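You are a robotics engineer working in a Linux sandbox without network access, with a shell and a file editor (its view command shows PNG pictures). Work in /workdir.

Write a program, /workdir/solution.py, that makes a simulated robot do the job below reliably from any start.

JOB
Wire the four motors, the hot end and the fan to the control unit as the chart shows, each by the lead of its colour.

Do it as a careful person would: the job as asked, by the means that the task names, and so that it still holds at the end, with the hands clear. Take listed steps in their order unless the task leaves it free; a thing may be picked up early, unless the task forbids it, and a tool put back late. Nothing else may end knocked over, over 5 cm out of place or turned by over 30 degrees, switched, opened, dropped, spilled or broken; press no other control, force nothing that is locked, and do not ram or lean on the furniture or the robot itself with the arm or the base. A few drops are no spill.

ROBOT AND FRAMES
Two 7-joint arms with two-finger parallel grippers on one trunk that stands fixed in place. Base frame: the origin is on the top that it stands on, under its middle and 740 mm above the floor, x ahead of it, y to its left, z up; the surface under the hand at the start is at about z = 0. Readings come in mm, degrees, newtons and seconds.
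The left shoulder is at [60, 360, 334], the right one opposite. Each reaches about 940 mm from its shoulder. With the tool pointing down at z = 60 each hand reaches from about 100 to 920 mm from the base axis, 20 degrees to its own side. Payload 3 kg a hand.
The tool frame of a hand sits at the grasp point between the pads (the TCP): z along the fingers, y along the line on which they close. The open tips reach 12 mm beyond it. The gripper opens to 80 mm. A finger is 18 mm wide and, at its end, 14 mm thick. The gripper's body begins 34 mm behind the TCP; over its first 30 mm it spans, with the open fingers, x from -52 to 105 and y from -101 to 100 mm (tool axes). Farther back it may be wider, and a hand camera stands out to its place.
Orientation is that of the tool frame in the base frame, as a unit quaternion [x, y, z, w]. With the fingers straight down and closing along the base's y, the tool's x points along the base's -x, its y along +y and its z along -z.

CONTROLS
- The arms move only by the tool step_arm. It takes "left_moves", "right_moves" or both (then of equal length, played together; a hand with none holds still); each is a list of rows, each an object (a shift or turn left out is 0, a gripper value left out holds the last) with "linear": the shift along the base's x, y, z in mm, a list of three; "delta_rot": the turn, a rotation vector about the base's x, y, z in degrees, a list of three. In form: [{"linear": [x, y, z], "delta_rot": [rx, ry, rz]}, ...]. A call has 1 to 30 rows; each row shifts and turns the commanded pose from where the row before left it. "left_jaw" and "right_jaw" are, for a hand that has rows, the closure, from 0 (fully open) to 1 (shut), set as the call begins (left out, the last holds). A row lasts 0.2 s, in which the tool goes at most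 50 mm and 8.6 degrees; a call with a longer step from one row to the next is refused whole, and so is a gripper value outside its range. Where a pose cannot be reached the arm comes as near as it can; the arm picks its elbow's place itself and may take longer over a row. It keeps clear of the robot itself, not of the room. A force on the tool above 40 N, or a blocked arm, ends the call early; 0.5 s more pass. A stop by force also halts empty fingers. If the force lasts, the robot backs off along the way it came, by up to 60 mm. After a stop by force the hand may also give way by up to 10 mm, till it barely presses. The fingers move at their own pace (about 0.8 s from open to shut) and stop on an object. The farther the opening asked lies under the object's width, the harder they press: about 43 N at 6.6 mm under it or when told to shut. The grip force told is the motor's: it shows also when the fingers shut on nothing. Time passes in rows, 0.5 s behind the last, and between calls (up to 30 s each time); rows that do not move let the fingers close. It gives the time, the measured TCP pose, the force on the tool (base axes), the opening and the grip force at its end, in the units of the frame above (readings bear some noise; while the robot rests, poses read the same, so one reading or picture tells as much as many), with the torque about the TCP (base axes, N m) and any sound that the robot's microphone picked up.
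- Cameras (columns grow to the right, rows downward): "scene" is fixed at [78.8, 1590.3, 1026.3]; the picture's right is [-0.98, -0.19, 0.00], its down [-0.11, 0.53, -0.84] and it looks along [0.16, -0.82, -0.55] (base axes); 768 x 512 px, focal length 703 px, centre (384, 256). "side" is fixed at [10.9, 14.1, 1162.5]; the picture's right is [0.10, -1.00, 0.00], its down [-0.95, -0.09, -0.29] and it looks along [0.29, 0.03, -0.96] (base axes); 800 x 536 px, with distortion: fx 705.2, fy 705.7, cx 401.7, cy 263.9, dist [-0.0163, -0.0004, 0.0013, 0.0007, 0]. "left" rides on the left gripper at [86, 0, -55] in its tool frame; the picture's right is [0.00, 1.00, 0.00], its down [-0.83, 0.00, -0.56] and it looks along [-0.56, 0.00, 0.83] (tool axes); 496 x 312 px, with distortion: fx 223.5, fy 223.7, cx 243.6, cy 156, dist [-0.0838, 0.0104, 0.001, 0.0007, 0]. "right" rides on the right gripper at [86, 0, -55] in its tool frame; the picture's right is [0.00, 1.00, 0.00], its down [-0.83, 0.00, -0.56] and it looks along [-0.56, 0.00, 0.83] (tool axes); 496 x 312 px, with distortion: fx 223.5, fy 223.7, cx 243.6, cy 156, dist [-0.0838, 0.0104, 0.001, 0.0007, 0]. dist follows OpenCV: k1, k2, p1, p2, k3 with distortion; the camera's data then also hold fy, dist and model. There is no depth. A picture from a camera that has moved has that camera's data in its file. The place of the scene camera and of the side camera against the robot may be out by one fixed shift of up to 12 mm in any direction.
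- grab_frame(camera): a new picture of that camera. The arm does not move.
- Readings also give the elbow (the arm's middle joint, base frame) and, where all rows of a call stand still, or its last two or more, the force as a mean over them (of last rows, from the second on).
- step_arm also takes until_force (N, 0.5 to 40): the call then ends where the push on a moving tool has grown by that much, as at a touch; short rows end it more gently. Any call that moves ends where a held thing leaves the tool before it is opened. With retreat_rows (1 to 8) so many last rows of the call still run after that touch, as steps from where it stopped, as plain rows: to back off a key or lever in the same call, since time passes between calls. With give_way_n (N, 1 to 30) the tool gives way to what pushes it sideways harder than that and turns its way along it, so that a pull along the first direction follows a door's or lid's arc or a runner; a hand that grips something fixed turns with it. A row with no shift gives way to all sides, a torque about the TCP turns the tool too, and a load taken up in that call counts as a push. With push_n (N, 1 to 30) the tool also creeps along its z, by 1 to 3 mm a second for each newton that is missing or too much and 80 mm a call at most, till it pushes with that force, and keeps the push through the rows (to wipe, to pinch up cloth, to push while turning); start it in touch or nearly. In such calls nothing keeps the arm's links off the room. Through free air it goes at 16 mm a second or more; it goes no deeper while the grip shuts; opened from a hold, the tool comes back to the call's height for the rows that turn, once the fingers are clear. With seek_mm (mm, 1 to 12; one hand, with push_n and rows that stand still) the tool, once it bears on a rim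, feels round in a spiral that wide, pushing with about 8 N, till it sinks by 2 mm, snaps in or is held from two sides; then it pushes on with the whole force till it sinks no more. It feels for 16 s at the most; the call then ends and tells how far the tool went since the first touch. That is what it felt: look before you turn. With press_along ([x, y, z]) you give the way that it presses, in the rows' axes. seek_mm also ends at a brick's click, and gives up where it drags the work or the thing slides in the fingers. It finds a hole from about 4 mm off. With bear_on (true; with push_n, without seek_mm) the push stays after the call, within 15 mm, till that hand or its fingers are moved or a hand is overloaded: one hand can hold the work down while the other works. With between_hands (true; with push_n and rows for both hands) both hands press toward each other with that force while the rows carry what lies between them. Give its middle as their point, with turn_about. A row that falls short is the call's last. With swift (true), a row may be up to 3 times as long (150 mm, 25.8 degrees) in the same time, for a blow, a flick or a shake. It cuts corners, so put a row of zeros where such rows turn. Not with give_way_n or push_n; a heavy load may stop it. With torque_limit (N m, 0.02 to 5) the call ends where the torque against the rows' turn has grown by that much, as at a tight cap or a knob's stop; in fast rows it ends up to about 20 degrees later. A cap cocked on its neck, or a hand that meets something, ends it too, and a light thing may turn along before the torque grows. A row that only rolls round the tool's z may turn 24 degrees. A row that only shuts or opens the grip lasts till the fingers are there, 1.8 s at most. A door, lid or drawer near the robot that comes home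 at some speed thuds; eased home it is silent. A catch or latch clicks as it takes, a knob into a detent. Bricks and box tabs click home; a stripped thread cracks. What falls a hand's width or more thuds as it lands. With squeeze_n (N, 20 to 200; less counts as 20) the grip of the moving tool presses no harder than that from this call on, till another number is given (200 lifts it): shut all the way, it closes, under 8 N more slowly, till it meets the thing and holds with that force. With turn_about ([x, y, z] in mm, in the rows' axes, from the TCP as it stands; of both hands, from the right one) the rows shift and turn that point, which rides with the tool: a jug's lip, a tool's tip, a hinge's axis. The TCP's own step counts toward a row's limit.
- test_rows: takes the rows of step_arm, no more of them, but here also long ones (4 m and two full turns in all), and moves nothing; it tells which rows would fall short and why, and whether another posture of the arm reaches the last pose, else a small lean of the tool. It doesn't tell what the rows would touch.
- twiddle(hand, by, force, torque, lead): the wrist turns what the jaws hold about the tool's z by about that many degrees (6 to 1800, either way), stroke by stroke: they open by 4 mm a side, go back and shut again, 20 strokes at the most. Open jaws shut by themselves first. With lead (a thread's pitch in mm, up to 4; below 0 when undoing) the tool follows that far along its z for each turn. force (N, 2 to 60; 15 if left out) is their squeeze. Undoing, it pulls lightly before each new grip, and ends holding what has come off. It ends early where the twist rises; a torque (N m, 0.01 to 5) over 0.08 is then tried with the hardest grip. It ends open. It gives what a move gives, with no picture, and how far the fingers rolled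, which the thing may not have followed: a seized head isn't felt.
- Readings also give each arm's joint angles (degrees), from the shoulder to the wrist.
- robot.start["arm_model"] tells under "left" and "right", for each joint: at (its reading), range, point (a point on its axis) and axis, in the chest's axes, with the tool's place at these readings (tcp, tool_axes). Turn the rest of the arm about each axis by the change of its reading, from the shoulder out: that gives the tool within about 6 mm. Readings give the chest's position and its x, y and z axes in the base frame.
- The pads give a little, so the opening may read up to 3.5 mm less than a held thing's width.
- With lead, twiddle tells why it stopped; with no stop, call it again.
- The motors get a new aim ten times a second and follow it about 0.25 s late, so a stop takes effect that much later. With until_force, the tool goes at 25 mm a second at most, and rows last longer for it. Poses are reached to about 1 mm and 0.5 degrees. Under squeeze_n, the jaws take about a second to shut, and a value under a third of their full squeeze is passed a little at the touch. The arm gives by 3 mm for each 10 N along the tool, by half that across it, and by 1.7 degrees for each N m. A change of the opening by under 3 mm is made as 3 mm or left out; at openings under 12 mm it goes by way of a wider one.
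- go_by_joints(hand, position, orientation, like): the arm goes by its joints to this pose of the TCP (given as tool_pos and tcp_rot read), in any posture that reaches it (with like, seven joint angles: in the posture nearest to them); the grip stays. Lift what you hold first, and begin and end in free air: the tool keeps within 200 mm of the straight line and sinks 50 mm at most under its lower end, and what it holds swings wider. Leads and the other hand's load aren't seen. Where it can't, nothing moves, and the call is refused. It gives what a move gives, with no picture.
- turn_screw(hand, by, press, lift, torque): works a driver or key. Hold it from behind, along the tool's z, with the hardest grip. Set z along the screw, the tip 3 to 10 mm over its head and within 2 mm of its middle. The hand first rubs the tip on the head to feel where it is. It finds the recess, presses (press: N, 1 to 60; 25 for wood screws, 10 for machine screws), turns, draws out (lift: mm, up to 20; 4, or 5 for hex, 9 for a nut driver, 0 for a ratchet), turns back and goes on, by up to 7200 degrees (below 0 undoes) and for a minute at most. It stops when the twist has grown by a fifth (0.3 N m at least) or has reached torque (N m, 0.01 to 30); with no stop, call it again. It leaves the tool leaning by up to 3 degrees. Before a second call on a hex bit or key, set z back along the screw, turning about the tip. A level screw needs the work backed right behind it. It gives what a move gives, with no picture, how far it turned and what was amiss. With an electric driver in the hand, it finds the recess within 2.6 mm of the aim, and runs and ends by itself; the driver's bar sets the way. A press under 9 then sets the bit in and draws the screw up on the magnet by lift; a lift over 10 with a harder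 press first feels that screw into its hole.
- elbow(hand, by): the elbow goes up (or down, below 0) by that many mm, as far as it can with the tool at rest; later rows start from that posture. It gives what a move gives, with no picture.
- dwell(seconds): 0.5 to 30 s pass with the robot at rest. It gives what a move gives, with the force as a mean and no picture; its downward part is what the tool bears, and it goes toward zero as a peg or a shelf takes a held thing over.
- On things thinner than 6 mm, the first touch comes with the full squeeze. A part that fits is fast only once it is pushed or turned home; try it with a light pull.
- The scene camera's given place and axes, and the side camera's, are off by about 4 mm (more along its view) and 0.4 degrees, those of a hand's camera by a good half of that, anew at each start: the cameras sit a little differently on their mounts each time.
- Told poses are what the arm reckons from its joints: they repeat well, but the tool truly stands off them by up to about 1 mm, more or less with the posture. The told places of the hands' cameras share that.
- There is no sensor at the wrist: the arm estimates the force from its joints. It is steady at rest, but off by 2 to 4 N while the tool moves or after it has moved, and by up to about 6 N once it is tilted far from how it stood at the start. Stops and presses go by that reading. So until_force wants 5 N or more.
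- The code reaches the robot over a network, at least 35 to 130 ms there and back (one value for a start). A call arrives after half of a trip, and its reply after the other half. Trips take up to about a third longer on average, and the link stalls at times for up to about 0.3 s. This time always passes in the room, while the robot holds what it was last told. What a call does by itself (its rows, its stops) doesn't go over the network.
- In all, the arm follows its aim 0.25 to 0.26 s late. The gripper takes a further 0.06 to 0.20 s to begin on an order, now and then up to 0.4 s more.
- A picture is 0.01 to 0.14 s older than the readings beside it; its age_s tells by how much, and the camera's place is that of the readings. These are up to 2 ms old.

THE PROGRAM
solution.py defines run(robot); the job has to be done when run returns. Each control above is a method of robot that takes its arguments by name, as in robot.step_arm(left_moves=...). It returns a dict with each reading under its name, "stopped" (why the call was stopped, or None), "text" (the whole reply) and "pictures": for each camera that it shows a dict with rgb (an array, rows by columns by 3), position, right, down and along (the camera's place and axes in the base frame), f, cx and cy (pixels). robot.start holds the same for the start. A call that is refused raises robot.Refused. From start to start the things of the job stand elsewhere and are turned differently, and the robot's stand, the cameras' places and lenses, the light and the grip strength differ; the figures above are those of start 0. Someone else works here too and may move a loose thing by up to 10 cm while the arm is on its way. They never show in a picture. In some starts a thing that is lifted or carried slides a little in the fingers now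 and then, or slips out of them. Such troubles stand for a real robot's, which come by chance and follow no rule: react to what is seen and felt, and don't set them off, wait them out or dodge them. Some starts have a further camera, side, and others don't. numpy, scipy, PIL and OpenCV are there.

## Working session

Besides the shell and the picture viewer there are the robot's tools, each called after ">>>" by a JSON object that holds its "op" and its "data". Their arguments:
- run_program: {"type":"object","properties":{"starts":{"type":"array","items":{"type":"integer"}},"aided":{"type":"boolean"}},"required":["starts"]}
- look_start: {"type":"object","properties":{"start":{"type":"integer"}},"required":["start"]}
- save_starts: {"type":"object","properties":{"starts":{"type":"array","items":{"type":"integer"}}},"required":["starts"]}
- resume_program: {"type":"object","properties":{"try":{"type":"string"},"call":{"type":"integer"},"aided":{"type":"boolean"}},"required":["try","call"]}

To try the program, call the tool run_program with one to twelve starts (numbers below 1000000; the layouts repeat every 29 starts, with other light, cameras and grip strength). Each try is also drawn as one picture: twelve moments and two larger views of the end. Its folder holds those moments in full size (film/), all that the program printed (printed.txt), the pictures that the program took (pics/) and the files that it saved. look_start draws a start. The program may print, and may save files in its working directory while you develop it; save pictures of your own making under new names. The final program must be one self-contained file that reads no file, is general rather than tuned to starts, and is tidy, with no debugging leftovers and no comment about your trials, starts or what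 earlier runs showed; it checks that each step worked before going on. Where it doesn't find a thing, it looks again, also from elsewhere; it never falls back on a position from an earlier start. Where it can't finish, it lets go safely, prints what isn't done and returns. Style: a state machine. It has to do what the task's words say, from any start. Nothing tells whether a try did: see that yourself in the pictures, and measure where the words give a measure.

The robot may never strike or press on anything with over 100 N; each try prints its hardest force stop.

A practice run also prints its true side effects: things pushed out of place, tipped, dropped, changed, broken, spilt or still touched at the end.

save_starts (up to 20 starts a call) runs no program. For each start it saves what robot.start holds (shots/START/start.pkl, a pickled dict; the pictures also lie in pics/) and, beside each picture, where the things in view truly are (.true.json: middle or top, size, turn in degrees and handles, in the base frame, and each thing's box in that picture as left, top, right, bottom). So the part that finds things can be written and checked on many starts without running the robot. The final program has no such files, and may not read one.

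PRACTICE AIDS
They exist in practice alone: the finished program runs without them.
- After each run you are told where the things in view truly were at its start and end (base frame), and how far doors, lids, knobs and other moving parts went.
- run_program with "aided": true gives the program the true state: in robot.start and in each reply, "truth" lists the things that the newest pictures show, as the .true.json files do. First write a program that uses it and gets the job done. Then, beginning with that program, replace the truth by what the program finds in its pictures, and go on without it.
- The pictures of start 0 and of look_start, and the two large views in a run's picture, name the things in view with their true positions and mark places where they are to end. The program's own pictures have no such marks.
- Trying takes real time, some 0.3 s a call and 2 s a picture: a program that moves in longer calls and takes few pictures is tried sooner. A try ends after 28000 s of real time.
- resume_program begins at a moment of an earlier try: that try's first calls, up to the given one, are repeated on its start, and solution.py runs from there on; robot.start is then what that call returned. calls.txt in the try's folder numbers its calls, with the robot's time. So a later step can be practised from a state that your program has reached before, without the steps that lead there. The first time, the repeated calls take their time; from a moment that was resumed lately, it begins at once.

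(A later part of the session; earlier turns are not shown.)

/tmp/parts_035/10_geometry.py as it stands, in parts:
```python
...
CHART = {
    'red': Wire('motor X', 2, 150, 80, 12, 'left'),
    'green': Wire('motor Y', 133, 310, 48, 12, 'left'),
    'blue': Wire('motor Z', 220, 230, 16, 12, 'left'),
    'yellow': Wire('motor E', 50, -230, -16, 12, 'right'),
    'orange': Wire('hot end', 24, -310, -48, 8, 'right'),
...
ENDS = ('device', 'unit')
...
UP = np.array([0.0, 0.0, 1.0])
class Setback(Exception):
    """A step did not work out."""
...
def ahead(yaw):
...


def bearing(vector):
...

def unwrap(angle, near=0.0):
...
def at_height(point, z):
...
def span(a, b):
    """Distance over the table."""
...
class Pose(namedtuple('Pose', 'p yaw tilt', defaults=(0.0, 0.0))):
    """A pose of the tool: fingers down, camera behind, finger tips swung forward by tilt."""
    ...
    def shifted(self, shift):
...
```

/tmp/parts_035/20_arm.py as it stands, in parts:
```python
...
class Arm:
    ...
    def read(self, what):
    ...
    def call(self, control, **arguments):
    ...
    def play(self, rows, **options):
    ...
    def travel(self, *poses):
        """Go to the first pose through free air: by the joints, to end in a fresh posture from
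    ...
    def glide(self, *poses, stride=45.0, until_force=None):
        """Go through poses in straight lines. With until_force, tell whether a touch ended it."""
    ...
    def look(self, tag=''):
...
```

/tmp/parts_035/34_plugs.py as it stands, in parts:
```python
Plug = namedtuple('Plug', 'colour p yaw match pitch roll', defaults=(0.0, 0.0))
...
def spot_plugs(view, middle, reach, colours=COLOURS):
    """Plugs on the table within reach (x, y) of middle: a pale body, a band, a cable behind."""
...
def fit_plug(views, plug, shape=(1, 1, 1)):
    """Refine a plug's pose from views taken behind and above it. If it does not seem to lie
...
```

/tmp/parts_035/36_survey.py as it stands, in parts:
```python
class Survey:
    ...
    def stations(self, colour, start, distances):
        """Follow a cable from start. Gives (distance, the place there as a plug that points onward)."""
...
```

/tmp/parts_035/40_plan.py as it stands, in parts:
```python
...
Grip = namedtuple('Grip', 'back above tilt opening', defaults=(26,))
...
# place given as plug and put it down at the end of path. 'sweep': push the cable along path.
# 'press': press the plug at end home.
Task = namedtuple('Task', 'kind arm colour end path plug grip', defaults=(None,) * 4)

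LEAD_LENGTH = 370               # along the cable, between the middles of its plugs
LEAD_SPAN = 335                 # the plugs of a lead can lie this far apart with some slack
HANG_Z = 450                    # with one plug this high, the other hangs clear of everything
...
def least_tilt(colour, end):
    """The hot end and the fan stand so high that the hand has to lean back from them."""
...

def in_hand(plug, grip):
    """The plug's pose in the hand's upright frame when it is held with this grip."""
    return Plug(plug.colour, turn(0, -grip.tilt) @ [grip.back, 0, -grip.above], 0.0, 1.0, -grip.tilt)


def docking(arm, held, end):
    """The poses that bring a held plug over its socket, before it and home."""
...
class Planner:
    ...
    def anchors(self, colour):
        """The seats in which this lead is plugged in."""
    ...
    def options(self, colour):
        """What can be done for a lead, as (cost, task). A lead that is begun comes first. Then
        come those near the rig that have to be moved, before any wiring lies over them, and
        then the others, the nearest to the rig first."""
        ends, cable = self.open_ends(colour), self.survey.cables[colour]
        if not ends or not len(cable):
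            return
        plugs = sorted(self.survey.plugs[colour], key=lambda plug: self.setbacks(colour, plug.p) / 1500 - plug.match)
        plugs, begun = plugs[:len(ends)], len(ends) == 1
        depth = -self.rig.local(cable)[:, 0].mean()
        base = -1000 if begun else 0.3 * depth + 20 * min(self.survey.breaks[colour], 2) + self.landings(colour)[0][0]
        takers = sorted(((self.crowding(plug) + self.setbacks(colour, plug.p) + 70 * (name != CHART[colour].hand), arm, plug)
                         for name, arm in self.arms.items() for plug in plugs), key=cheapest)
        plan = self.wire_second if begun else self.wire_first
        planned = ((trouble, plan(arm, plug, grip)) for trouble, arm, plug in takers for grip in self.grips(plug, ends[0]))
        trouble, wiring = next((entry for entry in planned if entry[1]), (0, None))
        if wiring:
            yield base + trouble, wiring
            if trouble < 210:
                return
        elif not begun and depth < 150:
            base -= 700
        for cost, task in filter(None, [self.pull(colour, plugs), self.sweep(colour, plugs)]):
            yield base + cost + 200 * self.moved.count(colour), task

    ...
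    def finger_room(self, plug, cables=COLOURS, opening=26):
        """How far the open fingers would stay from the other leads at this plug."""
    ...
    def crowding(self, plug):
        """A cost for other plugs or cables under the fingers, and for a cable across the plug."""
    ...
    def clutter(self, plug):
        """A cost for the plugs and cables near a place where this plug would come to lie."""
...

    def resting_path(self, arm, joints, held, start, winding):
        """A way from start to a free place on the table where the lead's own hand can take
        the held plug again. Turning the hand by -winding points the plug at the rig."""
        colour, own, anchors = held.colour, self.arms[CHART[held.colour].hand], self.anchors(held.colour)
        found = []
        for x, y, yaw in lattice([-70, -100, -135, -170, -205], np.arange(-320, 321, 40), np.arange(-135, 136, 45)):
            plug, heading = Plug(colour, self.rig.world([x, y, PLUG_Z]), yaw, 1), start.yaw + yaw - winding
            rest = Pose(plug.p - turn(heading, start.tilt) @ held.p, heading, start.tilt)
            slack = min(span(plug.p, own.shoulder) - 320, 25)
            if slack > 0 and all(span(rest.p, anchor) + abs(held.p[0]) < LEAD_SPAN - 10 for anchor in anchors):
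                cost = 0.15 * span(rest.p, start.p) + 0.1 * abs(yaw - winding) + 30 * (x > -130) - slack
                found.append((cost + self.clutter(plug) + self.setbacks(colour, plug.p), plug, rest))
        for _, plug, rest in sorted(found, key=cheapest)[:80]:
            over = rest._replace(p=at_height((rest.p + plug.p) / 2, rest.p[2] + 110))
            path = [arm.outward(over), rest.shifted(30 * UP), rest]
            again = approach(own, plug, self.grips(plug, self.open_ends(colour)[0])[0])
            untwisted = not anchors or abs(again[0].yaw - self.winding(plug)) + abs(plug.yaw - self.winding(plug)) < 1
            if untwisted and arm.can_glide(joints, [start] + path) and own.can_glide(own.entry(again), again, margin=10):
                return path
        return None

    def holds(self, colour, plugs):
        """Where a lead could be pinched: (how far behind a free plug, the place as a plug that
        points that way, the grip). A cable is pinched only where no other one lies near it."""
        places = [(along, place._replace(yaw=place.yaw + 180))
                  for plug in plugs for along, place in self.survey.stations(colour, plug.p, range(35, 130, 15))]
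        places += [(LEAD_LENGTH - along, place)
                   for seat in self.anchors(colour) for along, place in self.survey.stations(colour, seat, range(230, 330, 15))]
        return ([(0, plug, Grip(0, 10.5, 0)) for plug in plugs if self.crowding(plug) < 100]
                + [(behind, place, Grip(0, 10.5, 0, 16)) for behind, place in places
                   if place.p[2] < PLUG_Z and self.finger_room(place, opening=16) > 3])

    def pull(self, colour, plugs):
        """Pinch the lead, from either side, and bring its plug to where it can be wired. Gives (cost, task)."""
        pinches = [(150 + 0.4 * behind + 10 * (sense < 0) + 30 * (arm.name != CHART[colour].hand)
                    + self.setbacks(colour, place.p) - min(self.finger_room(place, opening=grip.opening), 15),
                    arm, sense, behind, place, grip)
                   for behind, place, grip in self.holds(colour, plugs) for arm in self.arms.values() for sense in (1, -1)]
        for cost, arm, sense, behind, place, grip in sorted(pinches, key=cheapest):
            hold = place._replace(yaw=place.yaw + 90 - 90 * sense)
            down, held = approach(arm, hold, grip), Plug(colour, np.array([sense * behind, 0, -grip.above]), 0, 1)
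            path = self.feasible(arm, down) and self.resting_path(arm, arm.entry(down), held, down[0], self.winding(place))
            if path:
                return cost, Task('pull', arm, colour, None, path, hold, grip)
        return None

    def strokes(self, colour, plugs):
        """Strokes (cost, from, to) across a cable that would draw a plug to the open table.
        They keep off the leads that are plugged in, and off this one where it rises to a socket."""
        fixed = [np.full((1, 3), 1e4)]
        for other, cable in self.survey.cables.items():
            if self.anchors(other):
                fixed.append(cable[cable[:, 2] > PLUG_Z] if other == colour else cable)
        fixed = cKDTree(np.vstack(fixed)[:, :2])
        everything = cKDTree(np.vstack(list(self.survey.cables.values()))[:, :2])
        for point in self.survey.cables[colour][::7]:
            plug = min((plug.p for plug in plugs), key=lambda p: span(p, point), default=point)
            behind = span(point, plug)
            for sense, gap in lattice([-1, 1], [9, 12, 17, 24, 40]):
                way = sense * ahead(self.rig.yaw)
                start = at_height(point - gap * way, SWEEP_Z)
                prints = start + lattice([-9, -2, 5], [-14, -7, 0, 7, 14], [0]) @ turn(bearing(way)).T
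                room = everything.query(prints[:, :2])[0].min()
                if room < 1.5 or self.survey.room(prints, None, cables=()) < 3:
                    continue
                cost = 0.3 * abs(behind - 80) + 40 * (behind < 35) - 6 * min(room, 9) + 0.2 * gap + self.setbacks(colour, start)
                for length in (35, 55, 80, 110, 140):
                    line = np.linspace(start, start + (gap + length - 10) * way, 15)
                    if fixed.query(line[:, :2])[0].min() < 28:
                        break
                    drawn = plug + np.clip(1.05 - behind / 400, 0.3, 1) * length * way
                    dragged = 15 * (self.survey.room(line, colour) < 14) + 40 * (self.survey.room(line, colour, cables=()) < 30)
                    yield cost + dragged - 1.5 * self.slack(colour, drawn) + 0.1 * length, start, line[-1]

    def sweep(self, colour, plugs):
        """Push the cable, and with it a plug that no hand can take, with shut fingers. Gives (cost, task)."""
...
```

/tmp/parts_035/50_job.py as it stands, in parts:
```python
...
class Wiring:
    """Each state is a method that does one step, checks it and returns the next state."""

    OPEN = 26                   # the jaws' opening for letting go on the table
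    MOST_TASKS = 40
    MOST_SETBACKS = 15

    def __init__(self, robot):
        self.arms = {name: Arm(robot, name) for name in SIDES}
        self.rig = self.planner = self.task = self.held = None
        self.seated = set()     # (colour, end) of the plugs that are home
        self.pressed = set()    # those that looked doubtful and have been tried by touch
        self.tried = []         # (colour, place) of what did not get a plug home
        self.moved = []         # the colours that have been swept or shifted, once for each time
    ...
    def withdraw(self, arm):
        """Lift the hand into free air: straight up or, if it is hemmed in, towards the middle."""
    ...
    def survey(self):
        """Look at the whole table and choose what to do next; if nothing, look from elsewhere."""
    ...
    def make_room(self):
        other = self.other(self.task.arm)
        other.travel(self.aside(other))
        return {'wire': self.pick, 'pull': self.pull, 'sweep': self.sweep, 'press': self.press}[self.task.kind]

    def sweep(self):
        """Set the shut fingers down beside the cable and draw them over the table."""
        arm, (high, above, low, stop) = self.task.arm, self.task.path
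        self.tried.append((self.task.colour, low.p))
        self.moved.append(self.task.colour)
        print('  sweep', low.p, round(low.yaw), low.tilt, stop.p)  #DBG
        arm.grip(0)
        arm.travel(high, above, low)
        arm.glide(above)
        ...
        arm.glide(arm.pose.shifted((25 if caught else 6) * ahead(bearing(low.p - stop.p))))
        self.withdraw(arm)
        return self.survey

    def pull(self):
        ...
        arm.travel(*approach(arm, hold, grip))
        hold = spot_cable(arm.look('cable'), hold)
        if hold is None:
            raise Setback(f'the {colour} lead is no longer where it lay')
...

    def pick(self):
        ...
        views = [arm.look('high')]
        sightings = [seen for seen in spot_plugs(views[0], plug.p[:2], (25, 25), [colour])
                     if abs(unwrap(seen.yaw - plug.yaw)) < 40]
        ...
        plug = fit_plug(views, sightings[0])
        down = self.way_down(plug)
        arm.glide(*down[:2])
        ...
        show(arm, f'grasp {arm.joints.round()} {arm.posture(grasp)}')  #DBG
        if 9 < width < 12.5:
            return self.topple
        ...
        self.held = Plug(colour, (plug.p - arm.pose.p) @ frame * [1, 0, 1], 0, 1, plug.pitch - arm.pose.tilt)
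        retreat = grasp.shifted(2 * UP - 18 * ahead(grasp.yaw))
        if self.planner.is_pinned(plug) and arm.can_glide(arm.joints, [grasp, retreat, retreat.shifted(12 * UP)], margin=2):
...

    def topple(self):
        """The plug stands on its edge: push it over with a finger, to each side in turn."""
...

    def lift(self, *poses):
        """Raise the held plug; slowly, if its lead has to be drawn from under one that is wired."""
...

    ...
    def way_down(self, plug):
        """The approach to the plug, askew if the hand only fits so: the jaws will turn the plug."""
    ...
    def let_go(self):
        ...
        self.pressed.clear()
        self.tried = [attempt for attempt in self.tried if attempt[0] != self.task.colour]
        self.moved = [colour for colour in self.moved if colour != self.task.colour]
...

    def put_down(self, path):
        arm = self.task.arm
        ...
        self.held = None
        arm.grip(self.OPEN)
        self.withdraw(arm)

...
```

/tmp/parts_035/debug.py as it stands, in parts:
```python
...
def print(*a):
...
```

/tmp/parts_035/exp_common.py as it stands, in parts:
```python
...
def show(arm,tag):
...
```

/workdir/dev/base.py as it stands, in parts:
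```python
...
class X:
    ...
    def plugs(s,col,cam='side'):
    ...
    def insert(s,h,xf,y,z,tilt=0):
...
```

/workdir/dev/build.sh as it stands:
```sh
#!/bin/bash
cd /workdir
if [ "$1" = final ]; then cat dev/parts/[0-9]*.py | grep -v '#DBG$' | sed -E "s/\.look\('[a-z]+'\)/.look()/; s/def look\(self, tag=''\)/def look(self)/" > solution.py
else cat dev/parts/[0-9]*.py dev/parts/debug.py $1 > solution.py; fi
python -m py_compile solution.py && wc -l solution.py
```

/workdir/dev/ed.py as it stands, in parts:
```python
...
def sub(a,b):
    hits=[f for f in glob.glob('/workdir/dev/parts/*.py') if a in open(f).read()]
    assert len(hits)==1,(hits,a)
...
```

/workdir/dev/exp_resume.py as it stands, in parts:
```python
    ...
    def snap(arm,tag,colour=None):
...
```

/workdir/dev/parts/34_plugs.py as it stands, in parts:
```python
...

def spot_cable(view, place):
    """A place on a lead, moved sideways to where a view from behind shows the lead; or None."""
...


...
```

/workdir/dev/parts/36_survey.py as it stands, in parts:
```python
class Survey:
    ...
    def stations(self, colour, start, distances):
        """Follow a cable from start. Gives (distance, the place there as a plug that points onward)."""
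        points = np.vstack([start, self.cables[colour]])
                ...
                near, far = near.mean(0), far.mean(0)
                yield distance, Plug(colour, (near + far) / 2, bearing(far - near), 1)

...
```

```bash
cd /workdir && cat > /tmp/e.py <<'E'
import sys; sys.path.insert(0,'dev')
from ed import sub
P='dev/parts/'
sub('''def spot_cable(view, place):''','''def spot_again(view, plug, period=360):
    """A plug as a closer view shows it, or None. With a period of 180 it may point either way."""
    for seen in spot_plugs(view, plug.p[:2], (25, 25), [plug.colour]):
        slant = (seen.yaw - plug.yaw + 90) % period - 90
        if abs(slant) < 40:
            return seen._replace(yaw=plug.yaw + slant)
    return None


def spot_cable(view, place):''')
sub('''# 'press': press the plug at end home.
''','''# 'unplug': take the lead off end; plug is its free one. 'press': press the plug at end home.
''')
sub('''LEAD_LENGTH = 370               # along the cable, between the middles of its plugs
''','')
sub('''        if wiring:
            yield base + trouble, wiring
''','''        if begun:
            yield base + 560 - 200 * sum(other == colour for other, _ in self.tried), self.unplug(colour, plugs)
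        if wiring:
            yield base + trouble, wiring
''')
sub('[self.pull(colour, plugs), self.sweep(colour, plugs)]','[self.pull(colour, plugs), not begun and self.sweep(colour, plugs)]')
sub('''    def resting_path(self, arm, joints, held, start, winding):
        """A way from start to a free place on the table where the lead's own hand can take
        the held plug again. Turning the hand by -winding points the plug at the rig."""
''','''    def unplug(self, colour, plugs):
        """Take a begun lead off again, because its free plug cannot be had or stays on its edge."""
        end = next(end for end in ENDS if (colour, end) in self.seated)
        grip = Grip(8, 10.3, least_tilt(colour, end), 21)
        return Task('unplug', self.arms[CHART[colour].hand], colour, end, None, plugs[0] if plugs else None, grip)

    def resting_path(self, arm, joints, held, start, winding, far=None):
        """A way from start to a free place on the table where the lead's own hand can take the
        held plug again, with the lead stretched out from its socket or from its far plug.
        Turning the hand by -winding points the held plug at the rig."""
''')
sub('np.arange(-320, 321, 40), np.arange(-135, 136, 45)','np.arange(-360, 361, 30), np.arange(-150, 151, 30)')
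sub('''                found.append((cost + self.clutter(plug)''','''                for root in anchors + ([far.p] if far else []):
                    cost += 0.5 * abs(span(plug.p, root) - LEAD_SPAN) + abs(unwrap(yaw - bearing(plug.p - root)))
                found.append((cost + self.clutter(plug)''')
s=open(P+'40_plan.py').read()
i,j=s.index('        points that way, the grip). A cable'),s.index('    def pull(self, colour, plugs):')
s=s[:i]+'''        points that way, the grip). A cable is pinched only where no other one lies near it, and
        never that of a begun lead: it arches, and would catch on the pads."""
        for plug in plugs:
            if self.crowding(plug) < 100:
                yield 0, plug, Grip(0, 10.5, 0)
            for behind, place in self.survey.stations(colour, plug.p, range(35, 130, 15)):
                if not self.anchors(colour) and self.finger_room(place, opening=16) > 3:
                    yield behind, place, Grip(0, 10.5, 0, 16)

'''+s[j:]
i,j=s.index('        They keep off the leads that are plugged in, and'),s.index('        everything = cKDTree')
s=s[:i]+'''        They keep off the leads that are plugged in."""
        fixed = [cable for other, cable in self.survey.cables.items() if self.anchors(other)]
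        fixed = cKDTree(np.vstack([np.full((1, 3), 1e4), *fixed])[:, :2])
'''+s[j:]
s=s.replace('''def in_hand(plug, grip):
    """The plug's pose in the hand's upright frame when it is held with this grip."""
    return Plug(plug.colour,''','''def in_hand(colour, grip):
    """A plug's pose in the hand's upright frame when it is held with this grip."""
    return Plug(colour,''').replace('in_hand(plug, grip)','in_hand(plug.colour, grip)')
open(P+'40_plan.py','w').write(s)
sub('a plug that points onward','a plug that points back')
sub('bearing(far - near)','bearing(near - far)')
sub('''        return {'wire': self.pick, 'pull': self.pull, 'sweep': self.sweep, 'press': self.press}[self.task.kind]
''','''        return {'wire': self.pick, 'pull': self.pull, 'sweep': self.sweep,
                'unplug': self.unplug, 'press': self.press}[self.task.kind]
''')
sub('''        hold = spot_cable(arm.look('cable'), hold)
''','''        view = arm.look('cable')
        hold = spot_cable(view, hold) if grip.opening < self.OPEN else spot_again(view, hold, period=180)
''')
J=P+'50_job.py'; s=open(J).read()
i,j=s.index('        sightings = [seen for seen in spot_plugs(views[0]'),s.index('        down = self.way_down(plug)')
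s=s[:i]+'''        plug = spot_again(views[0], plug)
        if plug is None:
            raise Setback(f'the {colour} plug is no longer where it lay')
        plug = fit_plug(views, plug)
'''+s[j:]
i,j=s.index('        if 9 < width < 12.5:'),s.index('        retreat = grasp.shifted')
s=s[:i]+'''        if 9 < width < 20:
            frame = arm.axes * [-1, 1, -1]
            self.held = Plug(colour, (plug.p - arm.pose.p) @ frame * [1, 0, 1], 0, 1, plug.pitch - arm.pose.tilt)
        if not 13.5 < width < 17:
            raise Setback(f'the jaws stopped at {width} mm, not at the width of a {colour} plug that lies flat')
'''+s[j:]
i,j=s.index('    def topple(self):'),s.index('    def lift(self, *poses):')
s=s[:i]+s[j:]
i,j=s.index('        self.tried = [attempt for attempt'),s.index('    def put_down(self, path):')
s=s[:i]+'''        self.forget_attempts()
        self.held = None
        arm.grip(20)
        show(arm, 'open')  #DBG
        self.withdraw(arm)
        return self.survey

    def forget_attempts(self):
        self.tried = [attempt for attempt in self.tried if attempt[0] != self.task.colour]
        self.moved = [colour for colour in self.moved if colour != self.task.colour]

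    def unplug(self):
        """Draw the plug out by its body and lay it aside; the lead's other plug is to go first."""
        _, arm, colour, end, _, far, grip = self.task
        held = in_hand(colour, grip)
        _, before, home = docking(arm, held, end)
        arm.grip(grip.opening)
        arm.travel(home.shifted(110 * UP), home)
        arm.glide(home.shifted(18 * UP))
        if arm.glide(home, stride=3, until_force=9) or not 13.5 < arm.grip(0) < 17:
            raise Setback(f'the {colour} plug could not be gripped at the {end}')
        arm.glide(before, stride=1.5)
        show(arm, 'unplugged')  #DBG
        self.seated.remove((colour, end))
        self.forget_attempts()
        self.lay_aside(held, far)
        self.tried += [(colour, arm.pose.p)] * 2
        return self.survey

    def lay_aside(self, held, far=None):
        """Lay the held plug on a free place or, if there is none, straight down."""
        arm = self.task.arm
        self.withdraw(arm)
        pose = arm.pose
        path = self.planner.resting_path(arm, arm.joints, held, pose, pose.yaw, far)
        print('  aside', path and path[-1])  #DBG
        self.put_down(path or [pose, pose._replace(p=at_height(pose.p, 18))])

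'''+s[j:]
i,j=s.index('                self.withdraw(arm)\n                path = self.planner'),s.index('            arm.grip(self.OPEN)\n        for arm')
s=s[:i]+'                self.lay_aside(held)\n'+s[j:]
s=s.replace('MOST_TASKS = 40','MOST_TASKS = 50').replace('MOST_SETBACKS = 15','MOST_SETBACKS = 20')
open(J,'w').write(s)
E
python /tmp/e.py && python dev/mkresume.py 024 23 "{(c,e) for c in ('red','purple','orange') for e in ENDS}|{('yellow','device')}" "R=job.arms['right']; R.grip(26); job.withdraw(R)" && dev/build.sh dev/exp_resume.py
```

```text
1446 solution.py
```

>>> {"op": "resume_program", "data": {"try": "024_start23", "call": 292, "aided": true}}

```text
start 23: the program ran to its end; ended at 1149 s after 382 calls; force stops 0; side effects: none; picture: runs/036_start23/film.png
truly, at the start (base frame, mm): red lead middle [341.0, 72.0, 3.0]; red plug middle [401.0, -101.0, 6.0], turned -161.0 degrees; red plug middle [281.0, 245.0, 6.0], turned 19.0 degrees; green lead middle [243.0, 197.0, 3.0]; green plug middle [207.0, 16.0, 6.0], turned 163.0 degrees; green plug middle [313.0, 367.0, 6.0], turned -17.0 degrees; blue lead middle [452.0, 175.0, 3.0]; blue plug middle [428.0, -6.0, 6.0], turned 173.0 degrees; blue plug middle [475.0, 357.0, 6.0], turned -7.0 degrees; yellow lead middle [292.0, -188.0, 4.0]; yellow plug middle [248.0, -365.0, 6.0], turned 167.0 degrees; yellow plug middle [333.0, -10.0, 6.0], turned -12.0 degrees; orange lead middle [293.0, -224.0, 3.0]; orange plug middle [321.0, -405.0, 6.0], turned -171.0 degrees; orange plug middle [263.0, -44.0, 6.0], turned 9.0 degrees; purple lead middle [356.0, -290.0, 3.0]
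truly, at the end (base frame, mm): red lead middle [372.0, 23.0, 24.0]; red plug middle [453.0, 21.0, 35.0], turned -92.0 degrees; red plug middle [454.0, 90.0, 36.0], turned -90.0 degrees; green lead middle [384.0, 120.0, 29.0]; green plug middle [454.0, 250.0, 36.0], turned -89.0 degrees; green plug middle [454.0, -12.0, 36.0], turned -90.0 degrees; blue lead middle [374.0, 61.0, 20.0]; blue plug middle [453.0, -45.0, 36.0], turned -87.0 degrees; blue plug middle [454.0, 170.0, 37.0], turned -89.0 degrees; yellow lead middle [372.0, -192.0, 20.0]; yellow plug middle [454.0, -290.0, 36.0], turned -91.0 degrees; yellow plug middle [454.0, -76.0, 36.0], turned -90.0 degrees; orange lead middle [386.0, -239.0, 22.0]; orange plug middle [453.0, -109.0, 36.0], turned -86.0 degrees; orange plug middle [454.0, -370.0, 36.0], turned -91.0 degrees; purple lead middle [358.0, -173.0, 15.0]
has model True
Setback: the jaws stopped at 10.1 mm, not at the width of a yellow plug that lies flat
Setback: the jaws stopped at 10.1 mm, not at the width of a yellow plug that lies flat
Setback: the jaws stopped at 10.1 mm, not at the width of a yellow plug that lies flat
Setback: the jaws stopped at 17.3 mm, not at the width of a yellow plug that lies flat
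Setback: the jaws stopped at 17.6 mm, not at the width of a yellow plug that lies flat
Setback: the jaws stopped at 17.5 mm, not at the width of a yellow plug that lies flat
Setback: the jaws stopped at 17.6 mm, not at the width of a yellow plug that lies flat
finish t 1144.8 real 775 d 87 seated 12
All six leads are wired.
```

```bash
cd /workdir && sed -i "s/grep -v '^    open\\\\|grasp \\\\\['/sed 's\/grasp \\\\[[^]]*\\\\] \\\\[[^]]*\\\\]\/grasp\/' | grep -v '^    open'/" dev/lg.sh && cat dev/lg.sh && dev/lg.sh 036_start23 "plan\|Setb\|aside\|unplugged\|grasp\|wired\|Not done\|finish" 130
```

```text
#!/bin/bash
# compact log: lg.sh RUN_startS [grep pattern]
sed 's/Pose(p=array//g; s/array//g; s/stopped in row [0-9]* ([a-z]* hand): //; s/Grip(back=//; s/above=//; s/tilt=//g' /workdir/runs/$1/log.txt | sed 's/grasp \[[^]]*\] \[[^]]*\]/grasp/' | grep -v '^    open' | grep "${2:-.}" | cut -c1-${3:-150}
  plan right yellow unit -1000 (([262., -82.]), 150.0) 2, 10.3, 0, opening=26)
    grasp [267.9 -80.8  21.6] 149.4 -5.8 F [-0.4, -0.2, 0.6] w 10.1  
Setback: the jaws stopped at 10.1 mm, not at the width of a yellow plug that lies flat
  aside ([296.6, -91.4,  16.1]), yaw=120.0, -5.834344843937195)
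  plan right yellow unit -890 (([283., -74.]), 140.0) 2, 10.3, 0, opening=26)
    grasp [288.7 -72.2  22.9] 146.7 -5.9 F [-1.1, -0.3, 0.5] w 10.1  
Setback: the jaws stopped at 10.1 mm, not at the width of a yellow plug that lies flat
  aside ([296.8, -32. ,  16.4]), yaw=120.00000000000003, -5.873836954241986)
  plan right yellow unit -975 (([292., -32.]), 120.0) 2, 11.5, 0, opening=26)
    grasp [297.5 -28.8  22.3] 120.3 -5.9 F [0.0, -0.4, 0.2] w 10.1  
Setback: the jaws stopped at 10.1 mm, not at the width of a yellow plug that lies flat
  aside ([331.7,  -1.8,  17.2]), yaw=120.0, -6.2145896772414995)
  plan right yellow device -1040 (([312., -14.]), 120.0) 8, 10.3, 0.0, opening=21)
    unplugged [ 423.4 -289.3   47.1] 0.2 -0.2 F [0.7, -1.1, -0.8] w 15.1  pop
  aside ([295.6, 232.1,  15.8]), yaw=90.0, -0.11436222494837471)
  plan right yellow device 52 (([323., -89.]), -60.0) 2, 10.3, 0, opening=26)
    grasp [323.1 -86.7  17.8] -60.0 -0.7 F [0.4, -1.1, -0.5] w 17.3  
Setback: the jaws stopped at 17.3 mm, not at the width of a yellow plug that lies flat
  aside ([294.3, -89.1,  16.2]), yaw=-30.0, -0.5115559400706561)
  plan right yellow device 64 (([283., 209.]), 80.0) 2, 10.3, 0, opening=26)
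    grasp [285.7 207.2  23.4] 90.2 -6.3 F [-1.2, -0.4, 0.0] w 15.1  
  plan right yellow unit -1000 (([272., -38.]), 120.0) 2, 10.3, 0, opening=26)
    grasp [276.3 -36.1  17.4] 125.5 -0.8 F [-1.3, -0.9, -0.5] w 17.6  
Setback: the jaws stopped at 17.6 mm, not at the width of a yellow plug that lies flat
  aside ([261.8, -61.8,  16.2]), yaw=120.0, -0.7682426693287286)
  plan right yellow unit -890 (([260., -56.]), 130.0) 2, 10.3, 0, opening=26)
    grasp [261.9 -55.2  16.6] 126.8 -1.2 F [-0.9, -1.6, -0.2] w 17.5  
Setback: the jaws stopped at 17.5 mm, not at the width of a yellow plug that lies flat
  aside ([261.7, -91.8,  15.6]), yaw=120.00000000000001, -1.588694612693782)
  plan right yellow unit -890 (([245., -63.]), 140.0) 2, 10.3, 0, opening=26)
    grasp [245.8 -63.7  17.8] 132.9 -1.5 F [0.7, -0.6, 0.1] w 17.6  
Setback: the jaws stopped at 17.6 mm, not at the width of a yellow plug that lies flat
  aside ([261.4, -91.2,  16.5]), yaw=120.0, -1.4295648826150509)
  plan right yellow device -1040 (([243., -65.]), 140.0) 8, 10.3, 0.0, opening=21)
    unplugged [ 423.1 -290.2   46.9] 0.0 0.0 F [-0.1, -0.3, -0.1] w 15.1  pop
  aside ([326.6, 233.1,  15.8]), yaw=60.0, 0.0)
  plan right yellow pull 219 (([322., 195.]), 97.9293005336803) 0, 10.5, 0, opening=16)
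  plan left blue device 227 (([234., 173.]), 120.0) 8, 11.5, 15, opening=26)
    grasp [239.7 164.4  17.1] -246.8 14.2 F [2.1, 0.0, 3.1] w 14.9  
  plan left blue unit -975 (([259., -58.]), -80.0) 2, 11.5, 0, opening=26)
    grasp [260.8 -51.4  19.5] -79.7 -4.5 F [1.8, 2.6, 3.6] w 15.1  
  plan right yellow device 65 (([188., -55.]), -160.0) 2, 10.3, 0, opening=26)
    grasp [192.3 -54.3  16.1] 197.0 -0.1 F [-0.9, -0.5, 0.9] w 15.1  
  plan right yellow unit -1000 (([242., -62.]), 130.0) 2, 10.3, 0, opening=26)
    grasp [248.2 -59.8  21.8] 145.2 -6.2 F [-0.8, -1.6, 0.5] w 15.1  
  plan left green device 69 (([201.,  18.]), -110.0) 2, 10.3, 0, opening=26)
    grasp [203.6  22.9  16. ] -109.8 -0.4 F [1.8, 2.1, 2.1] w 15.1  
  plan left green unit -1000 (([251., -30.]), -100.0) 2, 10.3, 0, opening=26)
    grasp [251.4 -26.9  15.3] -100.4 -0.2 F [3.2, 1.9, 2.9] w 15.1  
finish t 1144.8 real 775 d 87 seated 12
All six leads are wired.
```

```bash
cd /workdir && grep -B1 "w 17\." runs/036_start23/log.txt | grep plug; head -3 runs/036_start23/calls.txt | cut -c1-200; grep -n "jaw.: 1" runs/036_start23/calls.txt | cut -c1-140 | sed -n '8,30p'
```

```text
  plug [323.9 -88.1   7.1] [-60.  -1.  -9.] 0.62
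  plug [274.8 -34.5   6.7] [126.  -1. -11.] 0.54
  plug [260.4 -53.6   6.5] [127.  -2. -10.] 0.54
  plug [245.3 -62.1   6.8] [133.  -2. -13.] 0.52
1 0.8 s step_arm
2 1.5 s step_arm
3 2.3 s step_arm
```

```bash
cd /workdir && grep "survey t\|recover t" runs/036_start23/log.txt | sed -n '10,16p'; awk '$2>700 && $2<775' runs/036_start23/calls.txt | tr '\n' ';' | sed 's/ s step_arm//g'
```

```text
survey t 643.0 real 165 d 18 seated 6
survey t 724.2 real 284 d 26 seated 7
recover t 741.4 real 295 d 30 seated 7
survey t 750.1 real 306 d 30 seated 7
recover t 765.9 real 317 d 34 seated 7
survey t 774.3 real 329 d 34 seated 7
recover t 789.5 real 339 d 38 seated 7
409 702.1;410 703.3;411 703.4 s grab_frame;412 704.4;413 707.9;414 714.5;415 715.6;416 715.7 s grab_frame;417 716.8;418 720.5;419 722.1;420 724.2;421 727.9 s go_by_joints;422 729.4 s go_by_joints;423 729.4 s grab_frame;424 729.5 s grab_frame;425 733.1 s go_by_joints;426 734.1;427 736.5 s go_by_joints;428 736.6 s grab_frame;429 737.9;430 738.0 s grab_frame;431 738.9;432 740.3;433 741.4;434 742.8;435 744.0;436 746.5;437 748.0;438 749.3;439 750.1;440 752.4 s go_by_joints;441 754.7 s go_by_joints;442 754.7 s grab_frame;443 754.8 s grab_frame;444 757.6 s go_by_joints;445 758.4;446 760.9 s go_by_joints;447 761.0 s grab_frame;448 762.2;449 762.3 s grab_frame;450 763.2;451 764.8;452 765.9;453 767.3;454 768.7;455 771.2;456 772.2;457 773.5;458 774.3;
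```

```bash
cd /workdir && cat > /tmp/b.py <<'E'
a=R; c='yellow'
def where(tag):
    t=robot.grab_frame(camera='right')['truth']; t=t['things'] if isinstance(t,dict) else t
    x=min([x for x in t if x['name']=='yellow plug'],key=lambda x:x['centre'][0]) if t else None; print('  ',tag,x['centre'],x['yaw'],x['tilt'],x['foot_top_z'],'z',a.pose.p[2],'w',a.read('width'),'F',a.read('ft_force'),a.read('gripper_force')); return x
g=a.pose
for z,sq,F in ((17.4,200,30),(17.4,20,20),(19.5,20,20),(17.4,20,30),(15,20,30)):
    print('  trial',z,sq,F)
    a.grip(26); a.glide(g._replace(p=at_height(g.p,z)),stride=3); where('open')
    a.play(a.STILL,right_jaw=1,squeeze_n=sq); where('shut')
    a.glide(a.pose.shifted(-16*UP),stride=1.0,until_force=F); where('pressed')
    a.glide(a.pose.shifted(12*UP),stride=3)
    a.play(a.STILL,right_jaw=1,squeeze_n=200); where('==> up'); snap(a,'up')
    a.glide(g.shifted(3*UP),stride=3,until_force=7)
E
python dev/mkexp.py 024 23 /tmp/b.py && dev/build.sh dev/exp_resume.py
```

```text
1459 solution.py
```

>>> {"op": "resume_program", "data": {"try": "036_start23", "call": 433, "aided": true}}

```text
start 23: the program ran to its end; ended at 808 s after 60 calls; force stops 0; side effects: none; picture: runs/037_start23/film.png
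truly, at the start (base frame, mm): red lead middle [341.0, 72.0, 3.0]; red plug middle [401.0, -101.0, 6.0], turned -161.0 degrees; red plug middle [281.0, 245.0, 6.0], turned 19.0 degrees; green lead middle [243.0, 197.0, 3.0]; green plug middle [207.0, 16.0, 6.0], turned 163.0 degrees; green plug middle [313.0, 367.0, 6.0], turned -17.0 degrees; blue lead middle [452.0, 175.0, 3.0]; blue plug middle [428.0, -6.0, 6.0], turned 173.0 degrees; blue plug middle [475.0, 357.0, 6.0], turned -7.0 degrees; yellow lead middle [292.0, -188.0, 4.0]; yellow plug middle [248.0, -365.0, 6.0], turned 167.0 degrees; yellow plug middle [333.0, -10.0, 6.0], turned -12.0 degrees; orange lead middle [293.0, -224.0, 3.0]; orange plug middle [321.0, -405.0, 6.0], turned -171.0 degrees; orange plug middle [263.0, -44.0, 6.0], turned 9.0 degrees; purple lead middle [356.0, -290.0, 3.0]
truly, at the end (base frame, mm): red lead middle [370.0, 23.0, 37.0]; red plug middle [454.0, 20.0, 36.0], turned -90.0 degrees; red plug middle [454.0, 90.0, 36.0], turned -91.0 degrees; green lead middle [236.0, 200.0, 3.0]; green plug middle [205.0, 20.0, 6.0], turned 174.0 degrees; green plug middle [312.0, 366.0, 6.0], turned -17.0 degrees; blue lead middle [343.0, 27.0, 3.0]; blue plug middle [455.0, -116.0, 6.0], turned -151.0 degrees; blue plug middle [234.0, 173.0, 6.0], turned 28.0 degrees; yellow lead middle [303.0, 123.0, 8.0]; yellow plug middle [215.0, 163.0, 6.0], turned 1.0 degrees; yellow plug middle [308.0, 229.0, 10.0], turned 32.0 degrees; orange lead middle [386.0, -238.0, 23.0]; orange plug middle [454.0, -108.0, 36.0], turned -88.0 degrees; orange plug middle [454.0, -370.0, 36.0], turned -90.0 degrees; purple lead middle [358.0, -173.0, 17.0]
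```

```bash
cd /workdir && dev/lg.sh 037_start23 "^   [a-z=]" | sed 's/\.0\b//g' | cut -c1-120
```

```text
   open [215, 163, 6] 1 90 [0, 11] z 16.8 w 25.9 F [-1, -1.5, -0.6] 0.1
   shut [215, 163, 6] 1 90 [0, 11] z 16.8 w 0 F [-1, -1.5, -0.7] 27.7
   pressed [215, 163, 6] 1 90 [0, 11] z 12.9 w 0 F [-0.7, -1.2, 0.9] 27.6
   ==> up [215, 163, 6] 1 90 [0, 11] z 24.6 w 0 F [-0.6, -0.8, -0.7] 27.2
   open [215, 163, 6] 1 90 [0, 11] z 17.5 w 25.9 F [-0.8, -1, -0.4] 0
   shut [215, 163, 6] 1 90 [0, 11] z 17.4 w 0 F [-0.8, -1, -0.4] 5.2
   pressed [215, 163, 6] 1 90 [0, 11] z 12.9 w 0 F [-1, -1.3, -0.5] 5.6
   ==> up [215, 163, 6] 1 90 [0, 11] z 24.7 w 0 F [-0.7, -0.8, -0.8] 5.7
   open [215, 163, 6] 1 90 [0, 11] z 19.5 w 25.9 F [-0.2, -0.6, 0.3] 0
   shut [215, 163, 6] 1 90 [0, 11] z 19.6 w 0 F [-0.6, -0.7, 0.1] 2
   pressed [215, 163, 6] 1 90 [0, 11] z 12.8 w 0 F [-0.6, -1.7, 1.8] 2.1
   ==> up [215, 163, 6] 1 90 [0, 11] z 24.4 w 0 F [-0.2, -1.6, -0.5] 2.6
   open [215, 163, 6] 1 90 [0, 11] z 17.2 w 25.9 F [-0.1, -1.5, 0.2] 0
   shut [215, 163, 6] 1 90 [0, 11] z 17 w 0 F [0, -1.5, 0.3] 27.2
   pressed [215, 163, 6] 1 90 [0, 11] z 12.6 w 0 F [-0.2, -1.3, 1.5] 27.5
   ==> up [215, 163, 6] 1 90 [0, 11] z 24.4 w 0 F [0.2, -0.8, -1.6] 27.3
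   open [215, 163, 6] 1 90 [0, 11] z 15 w 25.9 F [0, 0.1, -0.5] 0
   shut [215, 163, 6] 1 90 [0, 11] z 14.9 w 0 F [0.1, 0.1, -0.5] 2.4
   pressed [215, 163, 6] 1 90 [0, 11] z 12.9 w 0 F [-0.6, -0.8, 0.9] 2.4
   ==> up [215, 163, 6] 1 90 [0, 11] z 24.7 w 0 F [-1.2, -0.3, -0.1] 1.6
```

```bash
cd /workdir && cat > /tmp/b.py <<'E'
a=R; c='yellow'
seat=job.rig.seat('yellow','device')
def where(tag):
    t=robot.grab_frame(camera='right')['truth']; t=t['things'] if isinstance(t,dict) else t
    t=[x for x in t if x['name']=='yellow plug']+[{'centre':[999,0,0],'yaw':0,'tilt':0,'foot_top_z':0}]
    x=min(t,key=lambda x:x['centre'][0]); print('  ',tag,x['centre'],x['yaw'],x['tilt'],x['foot_top_z'],'z',a.pose.p[2],'w',a.read('width'),'F',a.read('ft_force'),a.read('gripper_force')); return x
for ang,r,dy,side in ((130,345,0,-1),(125,345,0,-1),(130,345,0,1),(120,345,0,-1)):
    p0=a.pose
    g=Pose(at_height(seat+r*ahead(ang),19),ang+dy)
    a.glide(p0.shifted(15*UP),g.shifted(25*UP)); a.glide(g,stride=4,until_force=7)
    a.grip(30); a.glide(a.pose.shifted(22*UP)); x=where(f'laid {ang} {r}')
    lat=side*ahead(g.yaw+90); q=Pose(at_height(x['centre'],11.3),g.yaw)
    a.grip(0); top=q.shifted(-5*lat+26*UP); a.glide(top)
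    a.glide(top.shifted(-14*UP),stride=1.5,until_force=5)
    a.glide(*[q.shifted((u-5)*lat+z*UP) for u,z in [(0,16),(6,16),(12,15),(18,13.5),(25,11)]],stride=2,until_force=25)
    a.glide(a.pose.shifted(25*UP)); a.grip(30); a.call('dwell',seconds=1); x=where('rolled')
    p=np.array(x['centre']); g=Pose(at_height(p-2*ahead(g.yaw),p[2]+9),g.yaw)
    a.glide(g.shifted(25*UP),g); w=a.grip(0); print('   again w',w)
    if w>16: break
for z,sq,F in ((17.4,200,30),(17.4,20,20),(19.5,20,20),(17.4,20,30),(15,20,30)):
    print('   trial',z,sq,F)
    a.grip(26); a.glide(g._replace(p=at_height(g.p,z)),stride=3); where('open')
    a.play(a.STILL,right_jaw=1,squeeze_n=sq); where('shut')
    a.glide(a.pose.shifted(-16*UP),stride=1.0,until_force=F); where('pressed')
    a.glide(a.pose.shifted(12*UP),stride=3)
    a.play(a.STILL,right_jaw=1,squeeze_n=200); where('==> up'); snap(a,'up')
    a.glide(g.shifted(3*UP),stride=3,until_force=7)
E
python dev/mkexp.py 024 23 /tmp/b.py && dev/build.sh dev/exp_resume.py
```

```text
1473 solution.py
```

>>> {"op": "resume_program", "data": {"try": "024_start23", "call": 292, "aided": true}}

```text
start 23: the program ran to its end; ended at 640 s after 120 calls; force stops 2, the hardest at 64 N; side effects: rig yellow lead a is still touched; picture: runs/038_start23/film.png
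truly, at the start (base frame, mm): red lead middle [341.0, 72.0, 3.0]; red plug middle [401.0, -101.0, 6.0], turned -161.0 degrees; red plug middle [281.0, 245.0, 6.0], turned 19.0 degrees; green lead middle [243.0, 197.0, 3.0]; green plug middle [207.0, 16.0, 6.0], turned 163.0 degrees; green plug middle [313.0, 367.0, 6.0], turned -17.0 degrees; blue lead middle [452.0, 175.0, 3.0]; blue plug middle [428.0, -6.0, 6.0], turned 173.0 degrees; blue plug middle [475.0, 357.0, 6.0], turned -7.0 degrees; yellow lead middle [292.0, -188.0, 4.0]; yellow plug middle [248.0, -365.0, 6.0], turned 167.0 degrees; yellow plug middle [333.0, -10.0, 6.0], turned -12.0 degrees; orange lead middle [293.0, -224.0, 3.0]; orange plug middle [321.0, -405.0, 6.0], turned -171.0 degrees; orange plug middle [263.0, -44.0, 6.0], turned 9.0 degrees; purple lead middle [356.0, -290.0, 3.0]
truly, at the end (base frame, mm): red lead middle [375.0, 21.0, 35.0]; red plug middle [454.0, 20.0, 36.0], turned -90.0 degrees; red plug middle [454.0, 90.0, 36.0], turned -90.0 degrees; green lead middle [243.0, 197.0, 3.0]; green plug middle [207.0, 16.0, 6.0], turned 163.0 degrees; green plug middle [313.0, 367.0, 6.0], turned -17.0 degrees; blue lead middle [342.0, 26.0, 3.0]; blue plug middle [455.0, -115.0, 6.0], turned -150.0 degrees; blue plug middle [235.0, 171.0, 6.0], turned 20.0 degrees; yellow lead middle [375.0, -173.0, 21.0]; yellow plug middle [312.0, -11.0, 17.0], turned 87.0 degrees; yellow plug middle [454.0, -290.0, 36.0], turned -90.0 degrees; orange lead middle [386.0, -238.0, 21.0]; orange plug middle [454.0, -109.0, 36.0], turned -87.0 degrees; orange plug middle [454.0, -370.0, 36.0], turned -91.0 degrees; purple lead middle [359.0, -172.0, 15.0]
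```

```bash
cd /workdir && dev/lg.sh 038_start23 "^   [a-z=]" | sed 's/\.0\b//g' | cut -c1-120
```

```text
   laid 130 345 [252, -49, 9] 135 83 [-1, 20] z 40.8 w 30.1 F [-0.3, -0.4, 0] 0.2
   rolled [265, -36, 9] 129 85 [-1, 19] z 53.5 w 30.1 F [0.1, -1.8, 0] 0
   again w 10.3
   laid 125 345 [274, -34, 10] 126 82 [-1, 20] z 41.1 w 30.2 F [0.3, -0.9, -0.5] 0.1
   rolled [290, -21, 9] 119 85 [-1, 19] z 47 w 30.1 F [-0.8, -1.7, 1.4] 0
   again w 10.1
   laid 130 345 [253, -48, 9] 135 83 [-1, 20] z 40.9 w 30.1 F [0.6, -0.9, 0.4] 0.1
   rolled [237, -58, 9] 138 85 [-1, 19] z 48.1 w 30.1 F [0.1, -0.4, -0.7] 0.1
   again w 10.3
   laid 120 345 [294, -17, 9] 118 85 [-1, 19] z 40.2 w 30.2 F [-0.9, -0.4, -0.2] 0.1
   rolled [312, -7, 9] 111 86 [-1, 18] z 47 w 30.1 F [0.3, -0.8, -0.4] 0.1
   again w 10.1
   trial 17.4 200 30
   open [310, -9, 9] 112 85 [-1, 19] z 17.2 w 26.1 F [-0.2, -2.1, 0.1] 0.1
   shut [311, -8, 9] 119 85 [-1, 19] z 17.1 w 10.3 F [-0.2, -2.3, 0] 35.4
   pressed [311, -9, 8] 101 89 [0, 16] z 15.5 w 10.3 F [-0.2, -2.3, -0.2] 35.3
   ==> up [311, -8, 20] 103 90 [12, 28] z 27.2 w 10.3 F [-1.1, -2.5, -0.5] 35.2
   trial 17.4 20 20
   open [310, -10, 9] 111 85 [-1, 19] z 17.3 w 26.3 F [0.7, -1.5, -0.1] 0
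   shut [313, -9, 9] 120 85 [-1, 19] z 17.4 w 10.6 F [0.6, -1.6, -0.1] 17.3
   pressed [313, -10, 8] 35 90 [0, 16] z 15.1 w 10.6 F [0.4, -1.9, -0.4] 17.9
   ==> up [313, -9, 21] 27 90 [13, 29] z 27.6 w 10.3 F [-0.2, -1.1, -0.4] 32.5
   trial 19.5 20 20
   open [311, -10, 9] 111 84 [-1, 19] z 19.2 w 26.3 F [-0.7, -1, -0.1] 0.1
   shut [313, -10, 9] 115 85 [-1, 19] z 19 w 10.4 F [-1, -1.1, 0.2] 18
   pressed [314, -10, 8] 151 90 [0, 16] z 17.2 w 10.4 F [-1.8, -1.7, 2.5] 18.1
   ==> up [313, -10, 20] 17 90 [12, 28] z 29.4 w 10.1 F [0.1, -1.2, -1] 32.5
   trial 17.4 20 30
   open [312, -11, 9] 111 85 [-1, 19] z 17.4 w 26.1 F [0, -0.8, -1] 0
   shut [313, -10, 9] 122 85 [-1, 19] z 17.5 w 10.4 F [0.1, -0.8, -0.9] 18.2
   pressed [313, -10, 8] 76 90 [0, 16] z 12.7 w 10.6 F [0.6, -0.8, -0.5] 17.7
   ==> up [313, -10, 20] 70 90 [12, 28] z 24 w 10.3 F [0, -1.4, -0.7] 31.9
   trial 15 20 30
   open [311, -12, 9] 110 84 [-1, 19] z 15.3 w 26.3 F [-0.5, -1.3, 0.1] 0
   shut [313, -11, 9] 113 85 [-1, 19] z 15.2 w 10.6 F [-0.7, -1.4, 0.2] 18.5
   pressed [314, -11, 8] 90 90 [0, 16] z 12.5 w 10.6 F [-0.4, -2.2, 1.9] 17.5
   ==> up [314, -11, 20] 84 90 [12, 28] z 24.2 w 10.3 F [-0.1, -1.3, -0.1] 32.1
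```

```bash
cd /workdir && cat > /tmp/b.py <<'E'
a=R; c='green'
def where(tag):
    t=robot.grab_frame(camera='right')['truth']; t=t['things'] if isinstance(t,dict) else t
    t=[x for x in t if x['name']=='green plug']+[{'centre':[999,999,0],'yaw':0,'tilt':0,'foot_top_z':0}]
    x=min(t,key=lambda x:x['centre'][1]); print('  ',tag,x['centre'],x['yaw'],x['tilt'],x['foot_top_z'],'z',a.pose.p[2],'w',a.read('width'),'F',a.read('ft_force'),a.read('gripper_force')); return x
a.grip(30); job.withdraw(a)
g=Pose(np.array([207,16,16.]),73)
a.glide(g.shifted(120*UP),g.shifted(40*UP))
for sq,F,push in ((200,20,0),(20,15,0),(20,22,0),(20,0,20),(200,0,28)):
    print('   trial',sq,F,push)
    a.grip(30); a.glide(g.shifted(40*UP)); x=where('up'); g=g._replace(p=at_height(x['centre'],15.5))
    a.glide(g.shifted(25*UP)); a.play([{'delta_rot':(7.5*ahead(g.yaw)).tolist()}]*3)
    a.play([{'linear':(-25*UP-4*ahead(g.yaw+90)).tolist()}]+a.STILL)
    a.play(a.STILL,right_jaw=1,squeeze_n=sq); where('shut')
    a.play([{'linear':[0,0,8]}]); a.glide(a.pose); where('upright')
    if push: a.glide(a.pose.shifted(-10*UP),stride=1.5,until_force=5); a.play(a.STILL*10,push_n=push)
    else: a.glide(a.pose.shifted(-18*UP),stride=1.0,until_force=F)
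    where('pressed')
    a.glide(a.pose.shifted(12*UP),stride=3)
    a.play(a.STILL,right_jaw=1,squeeze_n=200); where('==> up')
    a.glide(g.shifted(1*UP),stride=3,until_force=7)
E
python dev/mkexp.py 024 23 /tmp/b.py && dev/build.sh dev/exp_resume.py
```

```text
1467 solution.py
```

>>> {"op": "resume_program", "data": {"try": "024_start23", "call": 292, "aided": true}}

```text
start 23: the program crashed; ended at 524 s after 13 calls; force stops 1, the hardest at 86 N; side effects: none; picture: runs/039_start23/film.png
truly, at the start (base frame, mm): red lead middle [341.0, 72.0, 3.0]; red plug middle [401.0, -101.0, 6.0], turned -161.0 degrees; red plug middle [281.0, 245.0, 6.0], turned 19.0 degrees; green lead middle [243.0, 197.0, 3.0]; green plug middle [207.0, 16.0, 6.0], turned 163.0 degrees; green plug middle [313.0, 367.0, 6.0], turned -17.0 degrees; blue lead middle [452.0, 175.0, 3.0]; blue plug middle [428.0, -6.0, 6.0], turned 173.0 degrees; blue plug middle [475.0, 357.0, 6.0], turned -7.0 degrees; yellow lead middle [292.0, -188.0, 4.0]; yellow plug middle [248.0, -365.0, 6.0], turned 167.0 degrees; yellow plug middle [333.0, -10.0, 6.0], turned -12.0 degrees; orange lead middle [293.0, -224.0, 3.0]; orange plug middle [321.0, -405.0, 6.0], turned -171.0 degrees; orange plug middle [263.0, -44.0, 6.0], turned 9.0 degrees; purple lead middle [356.0, -290.0, 3.0]
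truly, at the end (base frame, mm): red lead middle [371.0, 23.0, 40.0]; red plug middle [454.0, 20.0, 36.0], turned -91.0 degrees; red plug middle [454.0, 90.0, 36.0], turned -91.0 degrees; green lead middle [240.0, 197.0, 3.0]; green plug middle [196.0, 18.0, 6.0], turned 160.0 degrees; green plug middle [313.0, 367.0, 6.0], turned -17.0 degrees; blue lead middle [342.0, 26.0, 3.0]; blue plug middle [455.0, -115.0, 6.0], turned -150.0 degrees; blue plug middle [235.0, 171.0, 6.0], turned 20.0 degrees; yellow lead middle [371.0, -197.0, 26.0]; yellow plug middle [266.0, -82.0, 11.0], turned 150.0 degrees; yellow plug middle [454.0, -290.0, 36.0], turned -90.0 degrees; orange lead middle [386.0, -238.0, 23.0]; orange plug middle [454.0, -108.0, 36.0], turned -88.0 degrees; orange plug middle [454.0, -370.0, 36.0], turned -90.0 degrees; purple lead middle [358.0, -173.0, 17.0]
Traceback (most recent call last):
  File "solution.py", line 1461, in run
    a.play([{'linear':[0,0,8]}]); a.glide(a.pose); where('upright')
                                  ~~~~~~~^^^^^^^^
  File "solution.py", line 338, in glide
    if self.play(rows[first:first + 30], **options)['stopped']:
       ~~~~~~~~~^^^^^^^^^^^^^^^^^^^^^^^^^^^^^^^^^^^
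  File "solution.py", line 307, in play
    return self.call('step_arm', **{f'{self.name}_moves': rows}, **options)
           ~~~~~~~~~^^^^^^^^^^^^^^^^^^^^^^^^^^^^^^^^^^^^^^^^^^^^^^^^^^^^^^^
  File "solution.py", line 303, in call
    raise Setback(f'the {self.name} arm refused a move: {refusal}') from None
<run_path>.Setback: the right arm refused a move: row 1 steps farther than a row can; nothing moved
```

```bash
cd /workdir && dev/lg.sh 039_start23 "^   [a-z=]" | sed 's/\.0\b//g' | cut -c1-120
```

```text
   trial 200 20 0
   up [207, 16, 6] 163 90 [0, 11] z 55.7 w 30.1 F [-0.5, -1.8, 0.3] 0.1
   shut [196, 18, 6] 160 90 [0, 11] z 22.4 w 0 F [0.6, -2.9, 0.9] 27.3
```

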